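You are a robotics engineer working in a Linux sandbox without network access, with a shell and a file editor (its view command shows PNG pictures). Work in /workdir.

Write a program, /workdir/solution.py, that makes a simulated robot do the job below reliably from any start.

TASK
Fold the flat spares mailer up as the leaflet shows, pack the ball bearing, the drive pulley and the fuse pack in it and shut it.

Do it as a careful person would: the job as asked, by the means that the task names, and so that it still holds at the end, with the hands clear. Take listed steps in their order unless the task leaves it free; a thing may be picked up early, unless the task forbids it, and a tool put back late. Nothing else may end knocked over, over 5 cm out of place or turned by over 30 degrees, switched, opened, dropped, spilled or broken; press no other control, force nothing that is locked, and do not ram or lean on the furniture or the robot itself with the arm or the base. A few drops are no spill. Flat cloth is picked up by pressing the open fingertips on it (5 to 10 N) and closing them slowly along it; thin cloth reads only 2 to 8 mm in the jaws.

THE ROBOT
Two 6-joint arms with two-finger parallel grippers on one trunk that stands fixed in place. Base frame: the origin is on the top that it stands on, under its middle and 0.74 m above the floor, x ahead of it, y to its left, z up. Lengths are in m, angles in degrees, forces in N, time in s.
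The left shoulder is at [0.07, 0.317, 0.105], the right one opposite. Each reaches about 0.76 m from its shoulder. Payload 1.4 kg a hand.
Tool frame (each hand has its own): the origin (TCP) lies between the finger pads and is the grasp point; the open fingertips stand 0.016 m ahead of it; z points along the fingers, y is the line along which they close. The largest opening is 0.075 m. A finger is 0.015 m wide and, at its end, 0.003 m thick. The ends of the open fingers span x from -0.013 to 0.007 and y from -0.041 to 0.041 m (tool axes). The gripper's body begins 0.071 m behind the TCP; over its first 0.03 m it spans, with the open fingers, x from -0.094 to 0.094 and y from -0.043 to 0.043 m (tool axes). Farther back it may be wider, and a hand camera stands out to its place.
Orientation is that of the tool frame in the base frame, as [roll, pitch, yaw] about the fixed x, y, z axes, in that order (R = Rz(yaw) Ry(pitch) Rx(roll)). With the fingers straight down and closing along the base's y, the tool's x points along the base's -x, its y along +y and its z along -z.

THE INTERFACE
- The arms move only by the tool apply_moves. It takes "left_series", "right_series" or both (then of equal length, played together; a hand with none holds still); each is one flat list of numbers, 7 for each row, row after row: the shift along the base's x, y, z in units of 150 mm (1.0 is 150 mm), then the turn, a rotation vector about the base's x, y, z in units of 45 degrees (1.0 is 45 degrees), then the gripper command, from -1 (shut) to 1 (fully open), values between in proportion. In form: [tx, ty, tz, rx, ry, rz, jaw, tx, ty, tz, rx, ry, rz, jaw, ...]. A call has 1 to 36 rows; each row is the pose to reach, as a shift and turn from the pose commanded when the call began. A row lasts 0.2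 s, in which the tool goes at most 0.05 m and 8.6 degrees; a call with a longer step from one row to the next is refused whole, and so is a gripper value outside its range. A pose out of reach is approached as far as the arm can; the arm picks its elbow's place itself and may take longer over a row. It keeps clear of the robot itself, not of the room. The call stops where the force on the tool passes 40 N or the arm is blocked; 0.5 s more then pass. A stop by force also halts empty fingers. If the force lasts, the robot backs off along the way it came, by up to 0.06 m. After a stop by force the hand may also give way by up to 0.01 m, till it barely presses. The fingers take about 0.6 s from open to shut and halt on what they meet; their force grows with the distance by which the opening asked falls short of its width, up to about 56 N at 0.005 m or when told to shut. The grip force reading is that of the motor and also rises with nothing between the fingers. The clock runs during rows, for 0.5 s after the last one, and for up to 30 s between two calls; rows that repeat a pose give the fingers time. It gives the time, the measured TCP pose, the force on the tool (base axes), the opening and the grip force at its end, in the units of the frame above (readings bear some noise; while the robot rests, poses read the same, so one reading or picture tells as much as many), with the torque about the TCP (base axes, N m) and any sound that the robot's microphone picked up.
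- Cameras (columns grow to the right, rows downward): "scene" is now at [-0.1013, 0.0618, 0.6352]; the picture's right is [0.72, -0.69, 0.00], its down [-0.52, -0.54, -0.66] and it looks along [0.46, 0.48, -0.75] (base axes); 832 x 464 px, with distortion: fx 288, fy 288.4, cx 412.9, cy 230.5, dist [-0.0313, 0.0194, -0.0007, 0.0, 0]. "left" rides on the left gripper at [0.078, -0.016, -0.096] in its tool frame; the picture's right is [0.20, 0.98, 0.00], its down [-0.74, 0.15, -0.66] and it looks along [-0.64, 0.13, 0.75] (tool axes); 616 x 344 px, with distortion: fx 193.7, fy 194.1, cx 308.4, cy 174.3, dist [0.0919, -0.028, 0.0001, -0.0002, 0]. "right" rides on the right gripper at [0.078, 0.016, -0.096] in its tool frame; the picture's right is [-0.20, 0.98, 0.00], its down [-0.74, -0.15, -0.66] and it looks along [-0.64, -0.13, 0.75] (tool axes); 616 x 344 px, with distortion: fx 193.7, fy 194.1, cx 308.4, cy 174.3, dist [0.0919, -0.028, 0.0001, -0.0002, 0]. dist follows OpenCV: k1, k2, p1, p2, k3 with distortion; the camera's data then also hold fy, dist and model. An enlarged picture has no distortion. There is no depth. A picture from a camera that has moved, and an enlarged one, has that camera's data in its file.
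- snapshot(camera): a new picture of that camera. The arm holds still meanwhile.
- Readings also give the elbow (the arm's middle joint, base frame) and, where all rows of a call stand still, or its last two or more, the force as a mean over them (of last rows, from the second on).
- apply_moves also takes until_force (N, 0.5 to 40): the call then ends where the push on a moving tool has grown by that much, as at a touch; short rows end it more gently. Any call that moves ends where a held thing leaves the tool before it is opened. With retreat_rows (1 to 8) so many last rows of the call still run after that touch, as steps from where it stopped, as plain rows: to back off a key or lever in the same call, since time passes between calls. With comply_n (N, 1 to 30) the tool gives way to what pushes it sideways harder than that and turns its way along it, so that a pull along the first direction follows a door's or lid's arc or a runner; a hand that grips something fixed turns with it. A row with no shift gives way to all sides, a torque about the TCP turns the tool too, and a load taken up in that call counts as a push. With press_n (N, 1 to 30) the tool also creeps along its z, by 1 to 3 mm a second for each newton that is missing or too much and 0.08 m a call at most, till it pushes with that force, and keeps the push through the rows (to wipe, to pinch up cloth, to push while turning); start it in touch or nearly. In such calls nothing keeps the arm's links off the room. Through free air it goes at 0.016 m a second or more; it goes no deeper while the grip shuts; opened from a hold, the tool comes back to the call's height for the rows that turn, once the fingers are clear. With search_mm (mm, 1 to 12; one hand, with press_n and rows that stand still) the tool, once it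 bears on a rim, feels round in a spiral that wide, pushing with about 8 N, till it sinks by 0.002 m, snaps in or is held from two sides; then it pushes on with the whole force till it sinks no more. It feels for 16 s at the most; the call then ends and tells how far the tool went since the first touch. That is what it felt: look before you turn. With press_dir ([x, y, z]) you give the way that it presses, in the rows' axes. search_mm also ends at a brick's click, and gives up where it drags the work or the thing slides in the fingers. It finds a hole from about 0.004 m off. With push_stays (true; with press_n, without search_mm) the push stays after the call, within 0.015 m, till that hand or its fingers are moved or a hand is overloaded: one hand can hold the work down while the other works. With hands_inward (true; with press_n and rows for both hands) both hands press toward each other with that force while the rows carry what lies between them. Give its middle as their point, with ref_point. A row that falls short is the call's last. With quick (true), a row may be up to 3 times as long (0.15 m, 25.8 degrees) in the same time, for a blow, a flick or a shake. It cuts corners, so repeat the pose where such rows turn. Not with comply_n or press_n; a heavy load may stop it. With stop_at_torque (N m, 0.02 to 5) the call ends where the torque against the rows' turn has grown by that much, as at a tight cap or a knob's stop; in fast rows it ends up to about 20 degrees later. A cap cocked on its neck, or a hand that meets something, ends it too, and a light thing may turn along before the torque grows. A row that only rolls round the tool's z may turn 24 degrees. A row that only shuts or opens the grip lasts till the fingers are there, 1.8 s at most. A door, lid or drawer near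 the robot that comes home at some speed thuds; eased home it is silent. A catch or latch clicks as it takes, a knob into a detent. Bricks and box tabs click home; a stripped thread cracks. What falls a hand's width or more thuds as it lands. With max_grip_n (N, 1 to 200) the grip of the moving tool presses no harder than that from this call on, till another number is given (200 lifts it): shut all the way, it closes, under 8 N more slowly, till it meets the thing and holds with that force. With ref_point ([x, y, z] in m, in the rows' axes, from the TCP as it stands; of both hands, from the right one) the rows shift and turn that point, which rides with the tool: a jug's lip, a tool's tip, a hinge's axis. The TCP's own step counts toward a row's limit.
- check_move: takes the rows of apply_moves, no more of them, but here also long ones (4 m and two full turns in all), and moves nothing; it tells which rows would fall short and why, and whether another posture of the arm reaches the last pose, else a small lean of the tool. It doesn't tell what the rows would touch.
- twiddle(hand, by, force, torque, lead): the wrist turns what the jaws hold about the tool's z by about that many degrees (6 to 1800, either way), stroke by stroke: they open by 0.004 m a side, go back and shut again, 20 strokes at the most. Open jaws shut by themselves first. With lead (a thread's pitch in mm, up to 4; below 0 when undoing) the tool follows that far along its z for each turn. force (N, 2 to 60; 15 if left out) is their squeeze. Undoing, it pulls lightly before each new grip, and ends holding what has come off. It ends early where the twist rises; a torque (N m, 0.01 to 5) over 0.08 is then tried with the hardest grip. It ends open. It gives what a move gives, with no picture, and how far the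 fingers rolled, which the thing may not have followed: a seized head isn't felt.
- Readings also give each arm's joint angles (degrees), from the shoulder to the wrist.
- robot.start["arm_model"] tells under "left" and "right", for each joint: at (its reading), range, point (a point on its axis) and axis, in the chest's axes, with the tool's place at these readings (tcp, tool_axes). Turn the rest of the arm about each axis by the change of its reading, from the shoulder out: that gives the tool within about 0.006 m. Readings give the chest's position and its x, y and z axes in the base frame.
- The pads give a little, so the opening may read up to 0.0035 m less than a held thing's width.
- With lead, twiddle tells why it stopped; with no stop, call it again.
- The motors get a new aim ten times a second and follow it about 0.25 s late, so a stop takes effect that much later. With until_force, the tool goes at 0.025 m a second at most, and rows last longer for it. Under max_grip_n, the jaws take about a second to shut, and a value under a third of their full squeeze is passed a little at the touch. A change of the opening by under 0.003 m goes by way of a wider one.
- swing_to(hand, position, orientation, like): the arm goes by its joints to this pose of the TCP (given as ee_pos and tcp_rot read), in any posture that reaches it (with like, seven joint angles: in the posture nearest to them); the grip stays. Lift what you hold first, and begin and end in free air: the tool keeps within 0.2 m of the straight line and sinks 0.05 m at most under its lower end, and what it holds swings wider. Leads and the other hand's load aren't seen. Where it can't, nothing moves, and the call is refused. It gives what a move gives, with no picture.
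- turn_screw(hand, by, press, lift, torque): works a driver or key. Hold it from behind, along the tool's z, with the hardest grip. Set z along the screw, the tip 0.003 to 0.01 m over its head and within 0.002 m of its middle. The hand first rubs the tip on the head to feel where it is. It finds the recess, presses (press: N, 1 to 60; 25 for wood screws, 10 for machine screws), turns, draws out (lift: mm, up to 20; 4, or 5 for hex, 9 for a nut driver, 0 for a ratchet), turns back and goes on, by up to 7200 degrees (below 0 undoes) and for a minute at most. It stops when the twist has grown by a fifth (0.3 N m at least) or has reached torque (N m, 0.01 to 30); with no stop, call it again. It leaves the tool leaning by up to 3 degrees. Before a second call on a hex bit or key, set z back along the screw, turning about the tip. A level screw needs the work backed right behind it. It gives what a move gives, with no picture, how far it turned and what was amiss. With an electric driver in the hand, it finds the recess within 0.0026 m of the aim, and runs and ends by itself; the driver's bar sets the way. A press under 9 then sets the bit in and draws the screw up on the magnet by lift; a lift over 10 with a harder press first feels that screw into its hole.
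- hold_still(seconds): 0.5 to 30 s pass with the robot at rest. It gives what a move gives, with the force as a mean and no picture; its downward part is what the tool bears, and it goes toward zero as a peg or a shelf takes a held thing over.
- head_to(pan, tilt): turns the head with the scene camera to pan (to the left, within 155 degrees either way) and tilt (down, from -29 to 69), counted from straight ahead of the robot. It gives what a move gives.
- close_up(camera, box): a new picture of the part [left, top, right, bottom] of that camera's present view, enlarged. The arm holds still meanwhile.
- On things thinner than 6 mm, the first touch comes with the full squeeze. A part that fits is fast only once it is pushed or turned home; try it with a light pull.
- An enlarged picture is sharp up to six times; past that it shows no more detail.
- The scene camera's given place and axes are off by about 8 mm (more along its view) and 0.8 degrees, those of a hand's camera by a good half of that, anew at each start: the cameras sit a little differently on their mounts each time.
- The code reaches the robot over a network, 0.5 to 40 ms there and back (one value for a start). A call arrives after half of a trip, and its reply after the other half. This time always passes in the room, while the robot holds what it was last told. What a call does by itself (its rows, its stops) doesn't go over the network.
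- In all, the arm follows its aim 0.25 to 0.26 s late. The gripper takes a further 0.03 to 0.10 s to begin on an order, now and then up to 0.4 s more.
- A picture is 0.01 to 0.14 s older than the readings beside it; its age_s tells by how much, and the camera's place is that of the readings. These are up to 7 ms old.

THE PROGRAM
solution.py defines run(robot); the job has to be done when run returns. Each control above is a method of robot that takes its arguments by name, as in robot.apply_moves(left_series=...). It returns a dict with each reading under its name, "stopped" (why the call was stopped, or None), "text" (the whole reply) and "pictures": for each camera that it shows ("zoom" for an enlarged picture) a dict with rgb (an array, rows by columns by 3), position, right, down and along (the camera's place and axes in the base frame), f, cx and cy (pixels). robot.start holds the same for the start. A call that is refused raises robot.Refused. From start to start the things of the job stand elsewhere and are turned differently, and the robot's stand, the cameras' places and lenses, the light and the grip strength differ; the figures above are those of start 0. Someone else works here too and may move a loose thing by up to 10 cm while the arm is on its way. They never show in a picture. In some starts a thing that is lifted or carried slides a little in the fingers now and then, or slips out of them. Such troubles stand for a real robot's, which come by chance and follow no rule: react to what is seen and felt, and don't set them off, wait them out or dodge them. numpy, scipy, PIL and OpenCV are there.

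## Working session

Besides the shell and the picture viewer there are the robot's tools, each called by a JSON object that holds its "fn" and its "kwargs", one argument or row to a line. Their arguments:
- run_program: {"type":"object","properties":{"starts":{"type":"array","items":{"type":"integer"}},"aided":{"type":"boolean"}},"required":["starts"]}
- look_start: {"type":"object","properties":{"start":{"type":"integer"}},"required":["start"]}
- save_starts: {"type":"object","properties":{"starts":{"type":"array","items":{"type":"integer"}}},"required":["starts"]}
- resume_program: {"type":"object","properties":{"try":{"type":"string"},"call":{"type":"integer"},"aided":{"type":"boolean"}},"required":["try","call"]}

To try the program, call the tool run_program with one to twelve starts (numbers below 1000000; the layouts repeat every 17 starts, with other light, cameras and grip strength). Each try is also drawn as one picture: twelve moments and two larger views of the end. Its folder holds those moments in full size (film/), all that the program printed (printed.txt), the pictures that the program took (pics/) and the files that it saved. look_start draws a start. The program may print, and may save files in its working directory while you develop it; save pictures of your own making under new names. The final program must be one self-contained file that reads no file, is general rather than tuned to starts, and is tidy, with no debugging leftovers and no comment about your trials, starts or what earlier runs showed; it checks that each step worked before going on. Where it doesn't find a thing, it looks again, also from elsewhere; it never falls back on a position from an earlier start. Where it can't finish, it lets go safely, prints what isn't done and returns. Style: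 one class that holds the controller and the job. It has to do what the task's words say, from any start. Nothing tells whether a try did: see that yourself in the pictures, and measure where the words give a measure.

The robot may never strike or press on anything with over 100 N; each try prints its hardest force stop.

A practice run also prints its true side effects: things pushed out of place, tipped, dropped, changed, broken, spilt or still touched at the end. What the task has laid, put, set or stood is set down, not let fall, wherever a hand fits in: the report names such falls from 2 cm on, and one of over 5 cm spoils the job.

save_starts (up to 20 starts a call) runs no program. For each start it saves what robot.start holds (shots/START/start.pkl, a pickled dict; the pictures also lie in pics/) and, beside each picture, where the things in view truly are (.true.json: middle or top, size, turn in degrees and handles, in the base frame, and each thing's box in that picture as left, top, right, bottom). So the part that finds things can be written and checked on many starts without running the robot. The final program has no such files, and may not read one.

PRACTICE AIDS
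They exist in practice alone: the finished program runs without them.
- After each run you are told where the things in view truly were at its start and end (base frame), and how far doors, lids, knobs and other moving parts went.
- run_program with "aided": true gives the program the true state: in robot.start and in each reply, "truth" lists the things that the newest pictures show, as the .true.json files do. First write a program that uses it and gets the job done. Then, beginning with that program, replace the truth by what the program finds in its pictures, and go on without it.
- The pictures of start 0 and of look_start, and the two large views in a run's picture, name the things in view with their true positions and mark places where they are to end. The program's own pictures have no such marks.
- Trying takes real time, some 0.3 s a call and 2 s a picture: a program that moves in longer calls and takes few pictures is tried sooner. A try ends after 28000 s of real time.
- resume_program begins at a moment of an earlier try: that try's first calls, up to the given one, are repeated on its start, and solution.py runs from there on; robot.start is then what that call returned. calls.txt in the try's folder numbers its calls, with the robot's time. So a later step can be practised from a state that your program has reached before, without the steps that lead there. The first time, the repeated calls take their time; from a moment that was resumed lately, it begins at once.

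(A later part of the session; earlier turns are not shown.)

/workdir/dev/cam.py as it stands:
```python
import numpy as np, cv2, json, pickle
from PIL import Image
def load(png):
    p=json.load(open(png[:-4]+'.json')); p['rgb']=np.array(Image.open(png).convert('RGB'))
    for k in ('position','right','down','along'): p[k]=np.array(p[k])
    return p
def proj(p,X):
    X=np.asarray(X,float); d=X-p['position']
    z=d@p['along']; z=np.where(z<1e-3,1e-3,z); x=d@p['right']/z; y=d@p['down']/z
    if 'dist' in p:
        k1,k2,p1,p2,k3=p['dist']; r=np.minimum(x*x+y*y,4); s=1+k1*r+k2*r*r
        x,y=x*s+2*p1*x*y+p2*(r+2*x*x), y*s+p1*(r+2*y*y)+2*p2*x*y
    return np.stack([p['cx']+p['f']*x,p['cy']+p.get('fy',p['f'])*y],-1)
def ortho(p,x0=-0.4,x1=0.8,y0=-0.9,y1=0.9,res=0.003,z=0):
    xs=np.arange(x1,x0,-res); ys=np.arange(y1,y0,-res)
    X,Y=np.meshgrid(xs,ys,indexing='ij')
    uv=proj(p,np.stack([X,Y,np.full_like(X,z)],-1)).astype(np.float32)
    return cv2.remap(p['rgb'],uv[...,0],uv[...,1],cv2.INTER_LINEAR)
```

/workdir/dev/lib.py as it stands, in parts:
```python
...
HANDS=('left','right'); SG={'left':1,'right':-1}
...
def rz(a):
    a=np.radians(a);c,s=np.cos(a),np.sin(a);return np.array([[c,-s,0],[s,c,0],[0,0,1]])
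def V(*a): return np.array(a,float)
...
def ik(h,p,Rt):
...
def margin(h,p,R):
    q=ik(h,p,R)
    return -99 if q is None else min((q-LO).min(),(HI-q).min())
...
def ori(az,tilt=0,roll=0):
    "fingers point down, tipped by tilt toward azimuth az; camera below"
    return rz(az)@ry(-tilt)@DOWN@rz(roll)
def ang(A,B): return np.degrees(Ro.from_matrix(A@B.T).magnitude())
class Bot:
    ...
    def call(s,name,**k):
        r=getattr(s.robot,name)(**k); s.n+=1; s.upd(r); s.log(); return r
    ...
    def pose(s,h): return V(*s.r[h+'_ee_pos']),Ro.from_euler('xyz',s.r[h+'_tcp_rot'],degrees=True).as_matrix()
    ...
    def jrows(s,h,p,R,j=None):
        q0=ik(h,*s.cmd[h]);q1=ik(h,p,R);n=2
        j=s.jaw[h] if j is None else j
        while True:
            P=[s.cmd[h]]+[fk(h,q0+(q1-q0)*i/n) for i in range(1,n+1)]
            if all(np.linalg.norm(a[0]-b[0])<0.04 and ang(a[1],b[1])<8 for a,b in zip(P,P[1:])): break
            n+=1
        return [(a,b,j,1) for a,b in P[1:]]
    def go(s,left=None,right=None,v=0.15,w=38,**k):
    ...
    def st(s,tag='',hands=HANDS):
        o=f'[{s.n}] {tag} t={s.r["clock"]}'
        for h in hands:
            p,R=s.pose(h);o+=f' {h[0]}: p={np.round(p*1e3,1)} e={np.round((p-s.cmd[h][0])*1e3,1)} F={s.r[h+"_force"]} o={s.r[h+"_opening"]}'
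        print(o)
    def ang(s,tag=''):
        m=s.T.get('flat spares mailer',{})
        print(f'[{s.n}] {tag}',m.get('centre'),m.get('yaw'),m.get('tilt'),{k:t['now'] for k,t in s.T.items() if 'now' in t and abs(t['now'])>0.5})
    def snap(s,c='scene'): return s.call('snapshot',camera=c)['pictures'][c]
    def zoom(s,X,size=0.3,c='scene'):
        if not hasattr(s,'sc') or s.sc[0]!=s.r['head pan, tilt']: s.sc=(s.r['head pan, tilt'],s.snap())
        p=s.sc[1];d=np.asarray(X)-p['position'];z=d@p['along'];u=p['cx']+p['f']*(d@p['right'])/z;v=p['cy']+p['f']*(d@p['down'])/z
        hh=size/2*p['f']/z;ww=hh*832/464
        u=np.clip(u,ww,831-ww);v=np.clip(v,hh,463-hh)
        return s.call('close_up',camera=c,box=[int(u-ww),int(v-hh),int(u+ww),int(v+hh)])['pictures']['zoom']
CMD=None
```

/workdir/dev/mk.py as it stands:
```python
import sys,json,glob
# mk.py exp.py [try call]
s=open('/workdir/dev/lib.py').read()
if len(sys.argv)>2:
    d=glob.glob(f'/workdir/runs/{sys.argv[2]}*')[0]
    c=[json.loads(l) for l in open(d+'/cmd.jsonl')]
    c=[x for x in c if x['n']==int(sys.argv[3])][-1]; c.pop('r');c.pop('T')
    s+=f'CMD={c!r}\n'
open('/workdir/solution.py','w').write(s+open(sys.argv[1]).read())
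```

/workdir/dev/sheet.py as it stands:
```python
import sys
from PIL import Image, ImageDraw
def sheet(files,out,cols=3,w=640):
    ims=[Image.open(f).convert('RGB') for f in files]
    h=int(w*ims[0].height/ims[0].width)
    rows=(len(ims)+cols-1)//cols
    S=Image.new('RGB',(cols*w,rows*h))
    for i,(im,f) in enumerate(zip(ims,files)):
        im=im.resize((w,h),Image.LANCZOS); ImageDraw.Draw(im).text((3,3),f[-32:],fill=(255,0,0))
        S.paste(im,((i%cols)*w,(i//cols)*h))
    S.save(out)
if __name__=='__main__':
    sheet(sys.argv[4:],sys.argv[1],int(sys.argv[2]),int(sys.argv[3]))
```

{"fn": "run_program", "kwargs": {
  "starts": [3],
  "aided": true
}}

```text
start 3: the program ran to its end; ended at 12 s after 17 calls; force stops 0; side effects: none; picture: runs/003_start3/film.png
truly, at the start (base frame, m): flat spares mailer middle [0.251, -0.016, 0.002], turned 106.0 degrees; ball bearing middle [0.285, 0.24, 0.009], turned 78.0 degrees; flat spares mailer inside top [0.25, -0.017, 0.003], turned 106.0 degrees; drive pulley middle [0.282, -0.204, 0.009], turned -61.0 degrees; fuse pack middle [0.197, 0.356, 0.009], turned -122.0 degrees; flat spares mailer right front ear middle [0.31, 0.121, 0.002], turned to -0.0 degrees (shut 90.0, open 0.0); flat spares mailer left front ear middle [0.375, -0.101, 0.002], turned to -0.0 degrees (shut 90.0, open 0.0); flat spares mailer left side middle [0.283, -0.127, 0.002], turned to 0.0 degrees (shut 90.0, open 0.0); flat spares mailer left back ear middle [0.194, -0.153, 0.002], turned to 0.0 degrees (shut 90.0, open 0.0); flat spares mailer right side middle [0.219, 0.095, 0.002], turned to 0.0 degrees (shut 90.0, open 0.0); flat spares mailer inner wall middle [0.393, 0.025, 0.002], turned to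 -0.0 degrees (shut 90.0, open 0.0); flat spares mailer wall top middle [0.367, 0.017, 0.002], turned to -0.0 degrees (shut 90.0, open 0.0); flat spares mailer front wall middle [0.341, 0.01, 0.002], turned to -0.0 degrees (shut 90.0, open 0.0); flat spares mailer left lid wing middle [0.104, -0.168, 0.002], turned to 0.0 degrees (shut 90.0, open 0.0); flat spares mailer back wall middle [0.162, -0.042, 0.002], turned to -0.0 degrees (shut 90.0, open 0.0); flat spares mailer right back ear middle [0.13, 0.069, 0.002], turned to 0.0 degrees (shut 90.0, open 0.0)
truly, at the end (base frame, m): flat spares mailer middle [0.251, -0.016, 0.002], turned 106.0 degrees; ball bearing middle [0.285, 0.24, 0.009], turned 78.0 degrees; flat spares mailer inside top [0.25, -0.017, 0.003], turned 106.0 degrees; drive pulley middle [0.282, -0.204, 0.009], turned -61.0 degrees; fuse pack middle [0.197, 0.356, 0.009], turned -122.0 degrees; flat spares mailer front wall middle [0.341, 0.01, 0.002], turned to -0.0 degrees (shut 90.0, open 0.0); flat spares mailer wall top middle [0.367, 0.017, 0.002], turned to -0.0 degrees (shut 90.0, open 0.0); flat spares mailer right front ear middle [0.31, 0.121, 0.002], turned to -0.0 degrees (shut 90.0, open 0.0); flat spares mailer inner wall middle [0.393, 0.025, 0.002], turned to -0.0 degrees (shut 90.0, open 0.0); flat spares mailer right side middle [0.219, 0.095, 0.002], turned to 0.0 degrees (shut 90.0, open 0.0); flat spares mailer left front ear middle [0.375, -0.101, 0.002], turned to -0.0 degrees (shut 90.0, open 0.0); flat spares mailer left side middle [0.283, -0.127, 0.002], turned to 0.0 degrees (shut 90.0, open 0.0); flat spares mailer back wall middle [0.162, -0.042, 0.002], turned to -0.0 degrees (shut 90.0, open 0.0); flat spares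 mailer right back ear middle [0.13, 0.069, 0.002], turned to 0.0 degrees (shut 90.0, open 0.0); flat spares mailer left back ear middle [0.194, -0.153, 0.002], turned to 0.0 degrees (shut 90.0, open 0.0); flat spares mailer lid middle [0.077, -0.066, 0.002], turned to -0.0 degrees (shut 90.0, open 0.0)
truly, parts that move: flat spares mailer right front ear turns from 90 (shut) to 0 (open) degrees: -0 at the start, -0 to -0 on the way, -0 at the end; flat spares mailer left front ear turns from 90 (shut) to 0 (open) degrees: -0 at the start, -0 to -0 on the way, -0 at the end; flat spares mailer left side turns from 90 (shut) to 0 (open) degrees: 0 at the start, 0 to 0 on the way, 0 at the end; flat spares mailer left back ear turns from 90 (shut) to 0 (open) degrees: 0 at the start, 0 to 0 on the way, 0 at the end; flat spares mailer right side turns from 90 (shut) to 0 (open) degrees: 0 at the start, 0 to 0 on the way, 0 at the end; flat spares mailer inner wall turns from 90 (shut) to 0 (open) degrees: -0 at the start, -0 to -0 on the way, -0 at the end; flat spares mailer wall top turns from 90 (shut) to 0 (open) degrees: -0 at the start, -0 to -0 on the way, -0 at the end; flat spares mailer front wall turns from 90 (shut) to 0 (open) degrees: -0 at the start, -0 to -0 on the way, -0 at the end
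[0.3977 0.2946 0.1189] [0.3975 0.2943 0.1191] [-0.547  24.7451 75.7256 79.7194 -0.6032 -0.947 ] [-0.5 24.8 75.7 79.7 -0.6 -0.9]
[ 0.3968 -0.2935  0.1256] [ 0.3968 -0.2935  0.1261] [ 0.5899 25.1059 73.6851 81.7965  0.8092  0.89  ] [ 0.6 25.1 73.8 81.7  0.8  0.8]
[ 31.3243  10.039  125.9706 -46.0096  58.6757  46.3639]
[3]  t=5.7 l: p=[397.5 294.  119.1] e=[ 0.  -0.3  0. ] F=[0.2, -0.5, 0.0] o=0.0751 r: p=[337.8  49.6 193.6] e=[ 7.8 -0.4 -6.4] F=[6.7, 3.8, -0.4] o=0.0751
7.672284364700317
[ 37.4729  -0.8167 137.5095 -46.6928  52.5271 -43.6361]
[9]  t=9.9 l: p=[397.5 294.1 119.1] e=[ 0.  -0.2  0. ] F=[0.3, -0.9, 0.1] o=0.0751 r: p=[333.   50.9 196.3] e=[ 3.   0.9 -3.7] F=[5.9, 2.5, -0.1] o=0.0751
13.040881395339966
[ 37.4729  -0.8167 137.5095 -46.6928  52.5271 -43.6361]
[14]  t=12.4 l: p=[397.5 294.1 119.1] e=[ 0.  -0.2  0. ] F=[0.6, 0.3, 0.6] o=0.0751 r: p=[332.8  50.9 196.4] e=[ 2.8  0.9 -3.6] F=[4.1, 3.2, -1.2] o=0.0
17.710108280181885
[ 31.4497  19.3763 131.8578 -61.2341  58.5503 136.3639]
[ 31.4497  19.3763 131.8578 -61.2341  58.5503 136.3639]
```

```bash
cd /workdir && ls runs/003_start3/pics/*.png && python3 dev/sheet.py view/a.png 3 660 $(ls runs/003_start3/pics/*.png | grep -v 000_ | grep -v scene); cat runs/003_start3/pics/0{05,06,10,11}*.json
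```

```text
runs/003_start3/pics/000_left.png
runs/003_start3/pics/000_right.png
runs/003_start3/pics/000_scene.png
runs/003_start3/pics/005_scene.png
runs/003_start3/pics/006_zoom.png
runs/003_start3/pics/007_zoom.png
runs/003_start3/pics/008_right.png
runs/003_start3/pics/011_zoom.png
runs/003_start3/pics/012_zoom.png
runs/003_start3/pics/013_right.png
runs/003_start3/pics/017_zoom.png
runs/003_start3/pics/018_zoom.png
runs/003_start3/pics/019_right.png
{"position": [-0.0762, 0.0, 0.6332], "right": [0.0005, -1.0, 0.0], "down": [-0.7652, -0.0003, -0.6438], "along": [0.6438, 0.0003, -0.7652], "f": 385.8, "cx": 412.9, "cy": 230.5, "fy": 386.3, "dist": [-0.0313, 0.0194, -0.0007, 0.0, 0], "model": "radial", "age_s": 0.023}{"position": [-0.0762, 0.0, 0.6332], "right": [0.0005, -1.0, 0.0], "down": [-0.7652, -0.0003, -0.6438], "along": [0.6438, 0.0003, -0.7652], "f": 1363.8, "cx": 371.1, "cy": 306.3, "age_s": 0.03}{"position": [-0.0762, 0.0, 0.6332], "right": [0.0005, -1.0, 0.0], "down": [-0.7652, -0.0003, -0.6438], "along": [0.6438, 0.0003, -0.7652], "f": 1363.8, "cx": 371.1, "cy": 306.3, "age_s": 0.025}cat: 'runs/003_start3/pics/010*.json': No such file or directory
```

View /workdir/view/a.png

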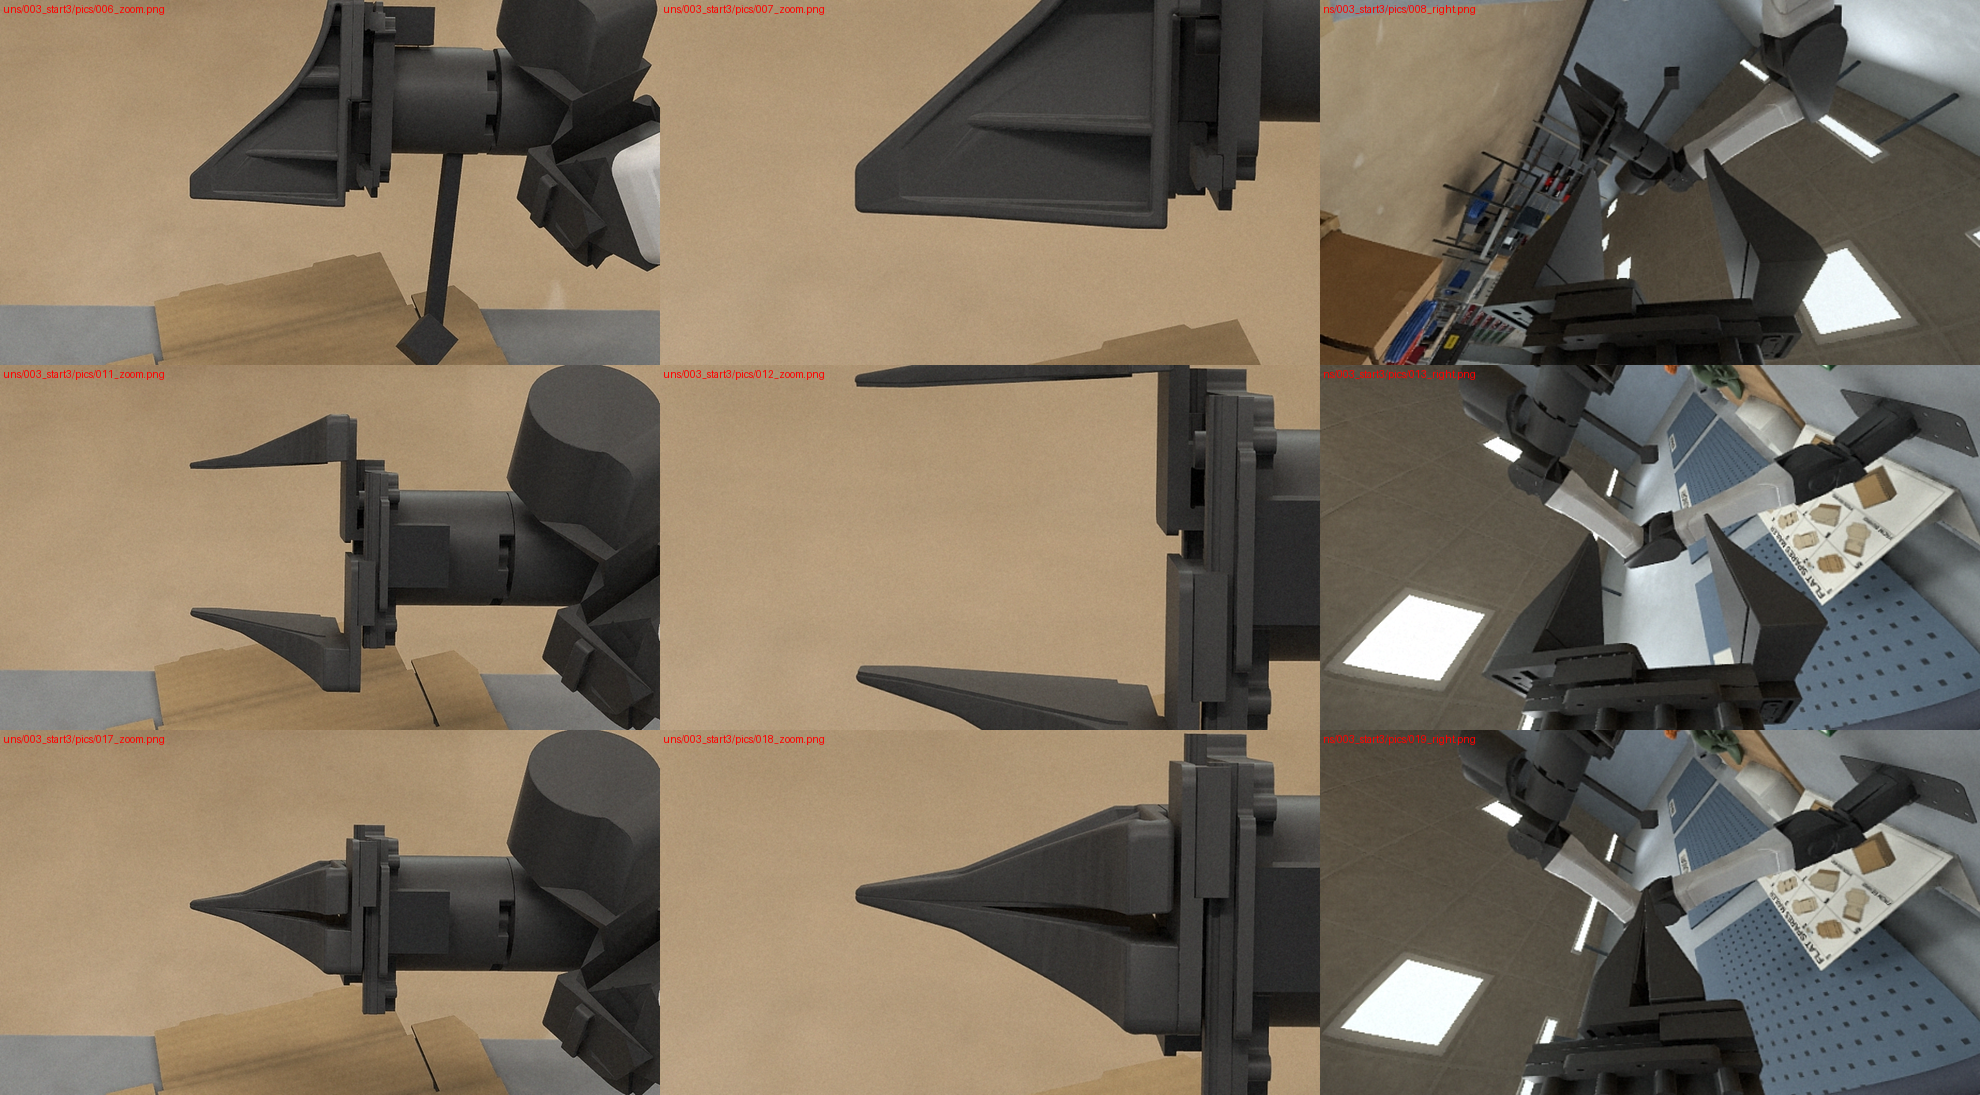

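```bash
cd /workdir && cat runs/003_start3/calls.txt | head -8
cat > dev/e2.py <<'E'
def run(robot):
    b=Bot(robot,CMD); t0=time.time()
    b.call('head_to',pan=0,tilt=60)
    m=b.T['flat spares mailer'];c=V(*m['centre'][:2],0);yaw=m['yaw'];B=lambda x,y,z:c+rz(yaw)@V(x,y,z)
    b.snap()
    b.go(right=b.jrows('right',B(-0.02,0,0.06),ori(yaw-20,25),0),left=b.jrows('left',B(0.17,0,0.07),ori(yaw-180,40,90),0));b.st()
    for z in (0.03,0.025,0.02,0.015,0.01,0.005):
        b.go(right=[(B(-0.02,0,z),),(None,None,None,2)],left=[(B(0.17,0,z),),(None,None,None,2)]);b.st(z)
    b.zoom(B(0.1,0,0),0.2)
    b.go(left=[(B(0.17,0,0.008),)])
    for x in (0.15,0.14,0.13,0.12):
        b.go(left=[(B(x,0,0.008),)],v=0.03);b.st(x);b.ang()
    b.zoom(B(0.1,0,0),0.2)
    print(time.time()-t0)
E
python3 dev/mk.py dev/e2.py
```

```text
1 1.3 s head_to
2 4.6 s apply_moves
3 5.7 s apply_moves
4 5.7 s snapshot
5 5.8 s close_up
6 5.8 s close_up
7 5.8 s snapshot
8 8.8 s apply_moves
```

{"fn": "run_program", "kwargs": {
  "starts": [3],
  "aided": true
}}

```text
start 3: the program ran to its end; ended at 19 s after 17 calls; force stops 3, the hardest at 40 N; side effects: kit box right side is still touched; picture: runs/004_start3/film.png
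truly, at the start (base frame, m): flat spares mailer middle [0.251, -0.016, 0.002], turned 106.0 degrees; ball bearing middle [0.285, 0.24, 0.009], turned 78.0 degrees; flat spares mailer inside top [0.25, -0.017, 0.003], turned 106.0 degrees; drive pulley middle [0.282, -0.204, 0.009], turned -61.0 degrees; fuse pack middle [0.197, 0.356, 0.009], turned -122.0 degrees; flat spares mailer right front ear middle [0.31, 0.121, 0.002], turned to -0.0 degrees (shut 90.0, open 0.0); flat spares mailer left front ear middle [0.375, -0.101, 0.002], turned to -0.0 degrees (shut 90.0, open 0.0); flat spares mailer left side middle [0.283, -0.127, 0.002], turned to 0.0 degrees (shut 90.0, open 0.0); flat spares mailer left back ear middle [0.194, -0.153, 0.002], turned to 0.0 degrees (shut 90.0, open 0.0); flat spares mailer right side middle [0.219, 0.095, 0.002], turned to 0.0 degrees (shut 90.0, open 0.0); flat spares mailer inner wall middle [0.393, 0.025, 0.002], turned to -0.0 degrees (shut 90.0, open 0.0); flat spares mailer wall top middle [0.367, 0.017, 0.002], turned to -0.0 degrees (shut 90.0, open 0.0); flat spares mailer front wall middle [0.341, 0.01, 0.002], turned to -0.0 degrees (shut 90.0, open 0.0); flat spares mailer left lid wing middle [0.104, -0.168, 0.002], turned to 0.0 degrees (shut 90.0, open 0.0); flat spares mailer back wall middle [0.162, -0.042, 0.002], turned to -0.0 degrees (shut 90.0, open 0.0); flat spares mailer right back ear middle [0.13, 0.069, 0.002], turned to 0.0 degrees (shut 90.0, open 0.0)
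truly, at the end (base frame, m): flat spares mailer middle [0.263, -0.041, 0.002], turned 105.0 degrees; ball bearing middle [0.285, 0.24, 0.009], turned 78.0 degrees; flat spares mailer inside top [0.262, -0.041, 0.003], turned 105.0 degrees; drive pulley middle [0.282, -0.204, 0.009], turned -61.0 degrees; fuse pack middle [0.197, 0.356, 0.009], turned -122.0 degrees; flat spares mailer right side middle [0.233, 0.071, 0.002], turned to -0.0 degrees (shut 90.0, open 0.0); flat spares mailer front wall middle [0.353, -0.017, 0.002], turned to 0.0 degrees (shut 90.0, open 0.0); flat spares mailer right back ear middle [0.144, 0.047, 0.002], turned to 1.3 degrees (shut 90.0, open 0.0); flat spares mailer back wall middle [0.173, -0.065, 0.002], turned to 0.0 degrees (shut 90.0, open 0.0); flat spares mailer right front ear middle [0.325, 0.095, 0.002], turned to 0.2 degrees (shut 90.0, open 0.0); flat spares mailer wall top middle [0.38, -0.01, 0.002], turned to -0.0 degrees (shut 90.0, open 0.0); flat spares mailer left side middle [0.293, -0.153, 0.002], turned to 0.1 degrees (shut 90.0, open 0.0); flat spares mailer inner wall middle [0.406, -0.003, 0.002], turned to -0.0 degrees (shut 90.0, open 0.0); flat spares mailer left front ear middle [0.385, -0.128, 0.002], turned to 0.1 degrees (shut 90.0, open 0.0); flat spares mailer left back ear middle [0.203, -0.176, 0.002], turned to 0.2 degrees (shut 90.0, open 0.0); flat spares mailer lid middle [0.088, -0.088, 0.002], turned to 0.0 degrees (shut 90.0, open 0.0)
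truly, parts that move: flat spares mailer right front ear turns from 90 (shut) to 0 (open) degrees: -0 at the start, -0 to 0.2 on the way, 0.2 at the end; flat spares mailer left front ear turns from 90 (shut) to 0 (open) degrees: -0 at the start, -0 to 0.1 on the way, 0.1 at the end; flat spares mailer left side turns from 90 (shut) to 0 (open) degrees: 0 at the start, 0 to 0.1 on the way, 0.1 at the end; flat spares mailer left back ear turns from 90 (shut) to 0 (open) degrees: 0 at the start, 0 to 0.2 on the way, 0.2 at the end; flat spares mailer right side turns from 90 (shut) to 0 (open) degrees: 0 at the start, 0 to 0 on the way, -0 at the end; flat spares mailer inner wall turns from 90 (shut) to 0 (open) degrees: -0 at the start, -0 to -0 on the way, -0 at the end; flat spares mailer wall top turns from 90 (shut) to 0 (open) degrees: -0 at the start, -0 to -0 on the way, -0 at the end; flat spares mailer front wall turns from 90 (shut) to 0 (open) degrees: -0 at the start, -0 to -0 on the way, 0 at the end
 5.1] F=[-1.9, 0.5, 4.1] o=0.0 r: p=[260.6 -34.6  27.7] e=[4.1 0.6 7.7] F=[0.4, 0.1, 3.0] o=0.0
[7] 0.015 t=11.0 l: p=[206.3 148.3  19.5] e=[2.2 0.9 4.5] F=[-1.7, 0.5, 4.0] o=0.0 r: p=[260.4 -34.6  22.5] e=[3.9 0.6 7.5] F=[-0.9, 0.3, 3.5] o=0.0
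[8] 0.01 t=12.1 l: p=[206.3 147.8  14.9] e=[2.2 0.4 4.9] F=[-1.2, 0.2, 3.9] o=0.0 r: p=[260.  -34.7  17.2] e=[3.5 0.5 7.2] F=[0.3, 0.8, 3.4] o=0.0
[9] 0.005 t=13.2 l: p=[205.9 147.9   8.7] e=[1.8 0.5 3.7] F=[0.3, 0.3, 3.7] o=0.0 r: p=[260.7 -34.3  14.5] e=[4.2 0.9 9.5] F=[-0.3, 0.8, 5.7] o=0.0
  >> stops so far: 1, the hardest at 40 N
  >> stopped in row 4 (left hand): the force on the tool passed its limit at 40 N (the readings are from after the stop); the commanded pose is now the measured one
  STOP stopped in row 4 (left hand): the force on the tool passed its limit at 40 N (the readings are from after the stop); the commanded pose is now the measured one
[13] 0.15 t=15.2 l: p=[207.  138.1  13.9] e=[0. 0. 0.] F=[1.8, -2.4, 0.4] o=0.0 r: p=[261.  -34.1  14.6] e=[4.5 1.1 9.6] F=[-0.4, -0.2, 0.5] o=0.0
[13]  [0.251, -0.016, 0.002] 106.0 0 {}
  >> stops so far: 2, the hardest at 40 N
  >> stopped in row 4 (left hand): the force on the tool passed its limit at 40 N (the readings are from after the stop); the commanded pose is now the measured one
  STOP stopped in row 4 (left hand): the force on the tool passed its limit at 40 N (the readings are from after the stop); the commanded pose is now the measured one
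[14] 0.14 t=16.4 l: p=[207.9 135.4  11.7] e=[0. 0. 0.] F=[0.4, -3.5, -0.8] o=0.0 r: p=[261.2 -34.1  14.8] e=[4.7 1.1 9.8] F=[-0.9, -0.8, 0.0] o=0.0
[14]  [0.251, -0.016, 0.002] 106.0 0 {}
  >> stops so far: 3, the hardest at 40 N
  >> stopped in row 4 (left hand): the force on the tool passed its limit at 40 N (the readings are from after the stop); the commanded pose is now the measured one
  STOP stopped in row 4 (left hand): the force on the tool passed its limit at 40 N (the readings are from after the stop); the commanded pose is now the measured one
[15] 0.13 t=17.6 l: p=[208.2 131.4  11.6] e=[0. 0. 0.] F=[-0.8, -2.8, 0.7] o=0.0 r: p=[261.2 -34.   14.8] e=[4.7 1.2 9.8] F=[-0.6, -1.0, 1.2] o=0.0
[15]  [0.251, -0.016, 0.002] 106.0 0 {}
  >> stops so far: 3, the hardest at 40 N
[16] 0.12 t=19.3 l: p=[221.  104.9  10. ] e=[3.1 5.5 2. ] F=[-2.5, 8.4, 6.2] o=0.0 r: p=[265.6 -40.5  14.8] e=[ 9.1 -5.3  9.8] F=[-0.2, -1.9, 1.6] o=0.0
[16]  [0.263, -0.041, 0.002] 105.0 0 {'right back ear': 1.3}
37.773945808410645
```

```bash
cd /workdir; head -8 runs/004_start3/printed.txt; python3 dev/sheet.py view/a.png 2 832 runs/004_start3/pics/*zoom.png runs/004_start3/film/0[5]* runs/004_start3/film/11*
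```

```text
[3]  t=6.3 l: p=[204.  153.4  69.6] e=[-0.1  6.  -0.4] F=[1.5, 0.8, 3.4] o=0.0 r: p=[259.2 -36.7  56.7] e=[ 2.7 -1.5 -3.3] F=[5.3, 4.3, 0.7] o=0.0
[4] 0.03 t=7.6 l: p=[205.8 149.   34.5] e=[1.7 1.6 4.5] F=[-1.3, 1.8, 4.4] o=0.0 r: p=[260.  -35.4  37.2] e=[ 3.5 -0.2  7.2] F=[0.3, -1.1, 2.0] o=0.0
[5] 0.025 t=8.7 l: p=[206.3 148.3  30.6] e=[2.2 0.9 5.6] F=[-1.8, 1.6, 3.9] o=0.0 r: p=[260.7 -34.5  32.9] e=[4.2 0.7 7.9] F=[0.4, -0.2, 3.2] o=0.0
[6] 0.02 t=9.8 l: p=[206.1 148.7  25.1] e=[2.  1.3 5.1] F=[-1.9, 0.5, 4.1] o=0.0 r: p=[260.6 -34.6  27.7] e=[4.1 0.6 7.7] F=[0.4, 0.1, 3.0] o=0.0
[7] 0.015 t=11.0 l: p=[206.3 148.3  19.5] e=[2.2 0.9 4.5] F=[-1.7, 0.5, 4.0] o=0.0 r: p=[260.4 -34.6  22.5] e=[3.9 0.6 7.5] F=[-0.9, 0.3, 3.5] o=0.0
[8] 0.01 t=12.1 l: p=[206.3 147.8  14.9] e=[2.2 0.4 4.9] F=[-1.2, 0.2, 3.9] o=0.0 r: p=[260.  -34.7  17.2] e=[3.5 0.5 7.2] F=[0.3, 0.8, 3.4] o=0.0
[9] 0.005 t=13.2 l: p=[205.9 147.9   8.7] e=[1.8 0.5 3.7] F=[0.3, 0.3, 3.7] o=0.0 r: p=[260.7 -34.3  14.5] e=[4.2 0.9 9.5] F=[-0.3, 0.8, 5.7] o=0.0
  >> stops so far: 1, the hardest at 40 N
```

View /workdir/view/a.png

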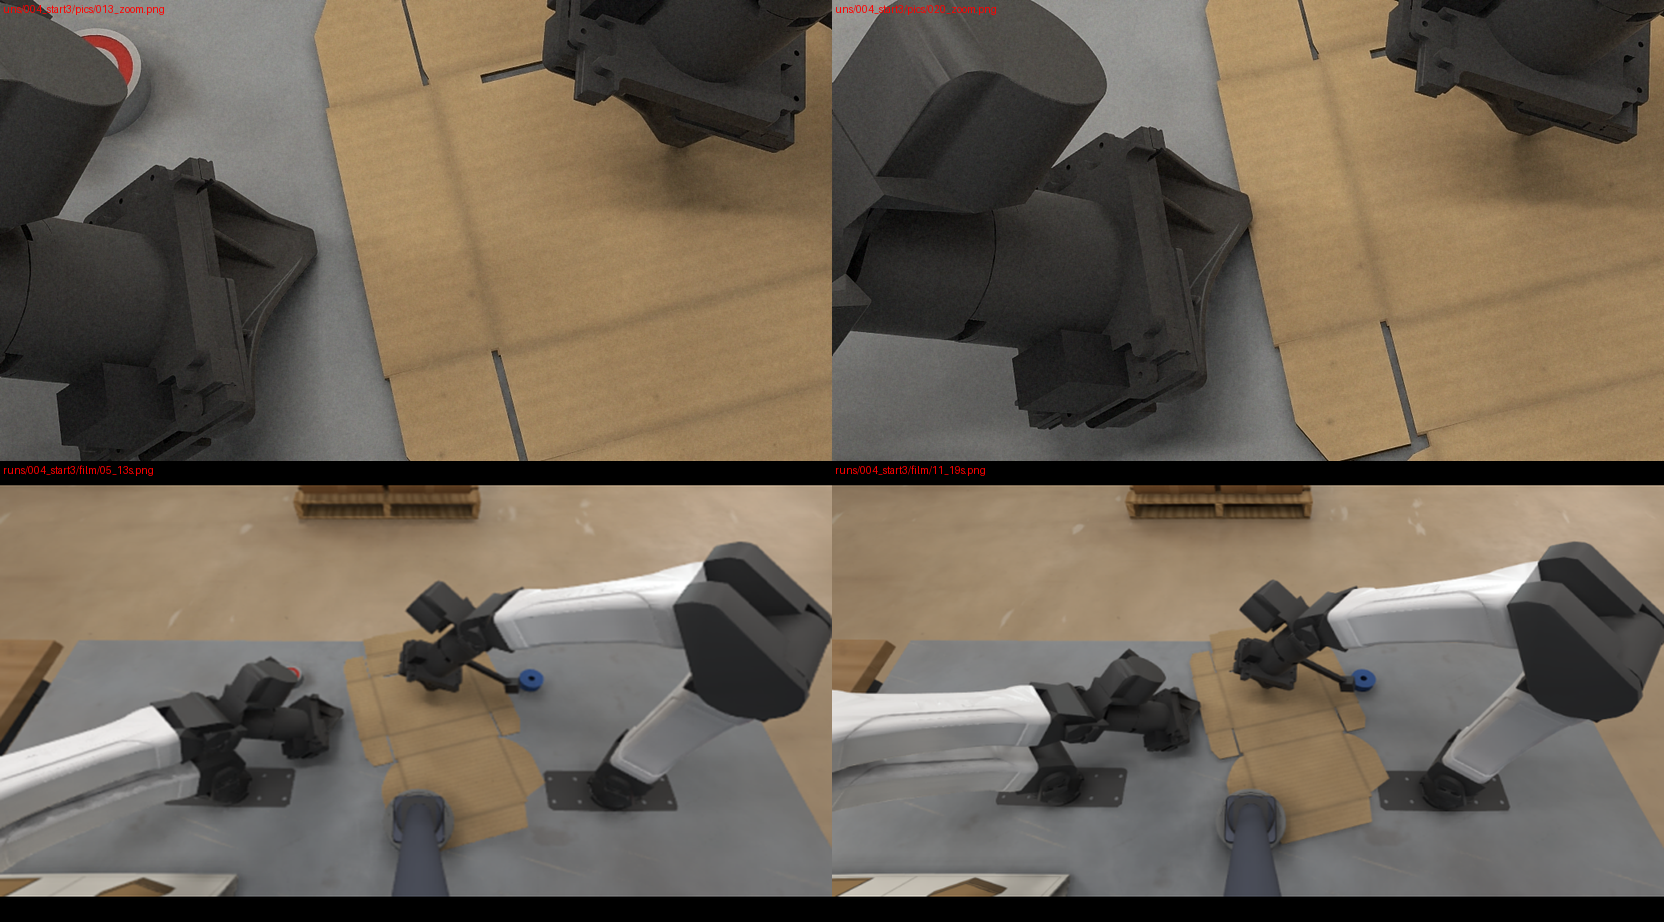

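```bash
cd /workdir && cat > dev/e3.py <<'E'
def run(robot):
    b=Bot(robot,CMD); t0=time.time()
    m=b.T['flat spares mailer'];c=V(*m['centre'][:2],0);yaw=m['yaw'];B=lambda x,y,z:c+rz(yaw)@V(x,y,z)
    b.go(left=b.jrows('left',V(0.33,0.42,0.2),ori(25,20)))
    b.call('head_to',pan=float(np.degrees(np.arctan2(c[1],c[0]+0.14))),tilt=58)
    b.zoom(B(0,0.055,0),0.45)
    for y in (-0.1,0.06,0.2):
        for x in (-0.07,0.07): b.zoom(B(x,y,0),0.2)
    rng=np.random.default_rng(1)
    home={h:b.cmd[h] for h in HANDS}
    for h in HANDS:
        k=0
        while k<14:
            p=B(rng.uniform(-0.12,0.12),rng.uniform(-0.1,0.1),rng.uniform(0.05,0.12));d=p-V(0.06,0.3*SG[h],0)
            R=ori(np.degrees(np.arctan2(d[1],d[0]))+rng.uniform(-40,40),rng.uniform(0,35),rng.uniform(-90,90))
            if margin(h,p,R)<5: continue
            k+=1
            b.go(**{h:b.jrows(h,p,R,[0,0.075][k%2])+[(None,None,None,2)]})
            print(h,b.n,np.round(ik(h,*b.pose(h))-ik(h,p,R),2))
            b.snap(h); b.zoom(B(0,0.03,0.02),0.4)
        b.go(**{h:b.jrows(h,*home[h])})
    print(time.time()-t0)
E
python3 dev/mk.py dev/e3.py
```

```text
(no output)
```

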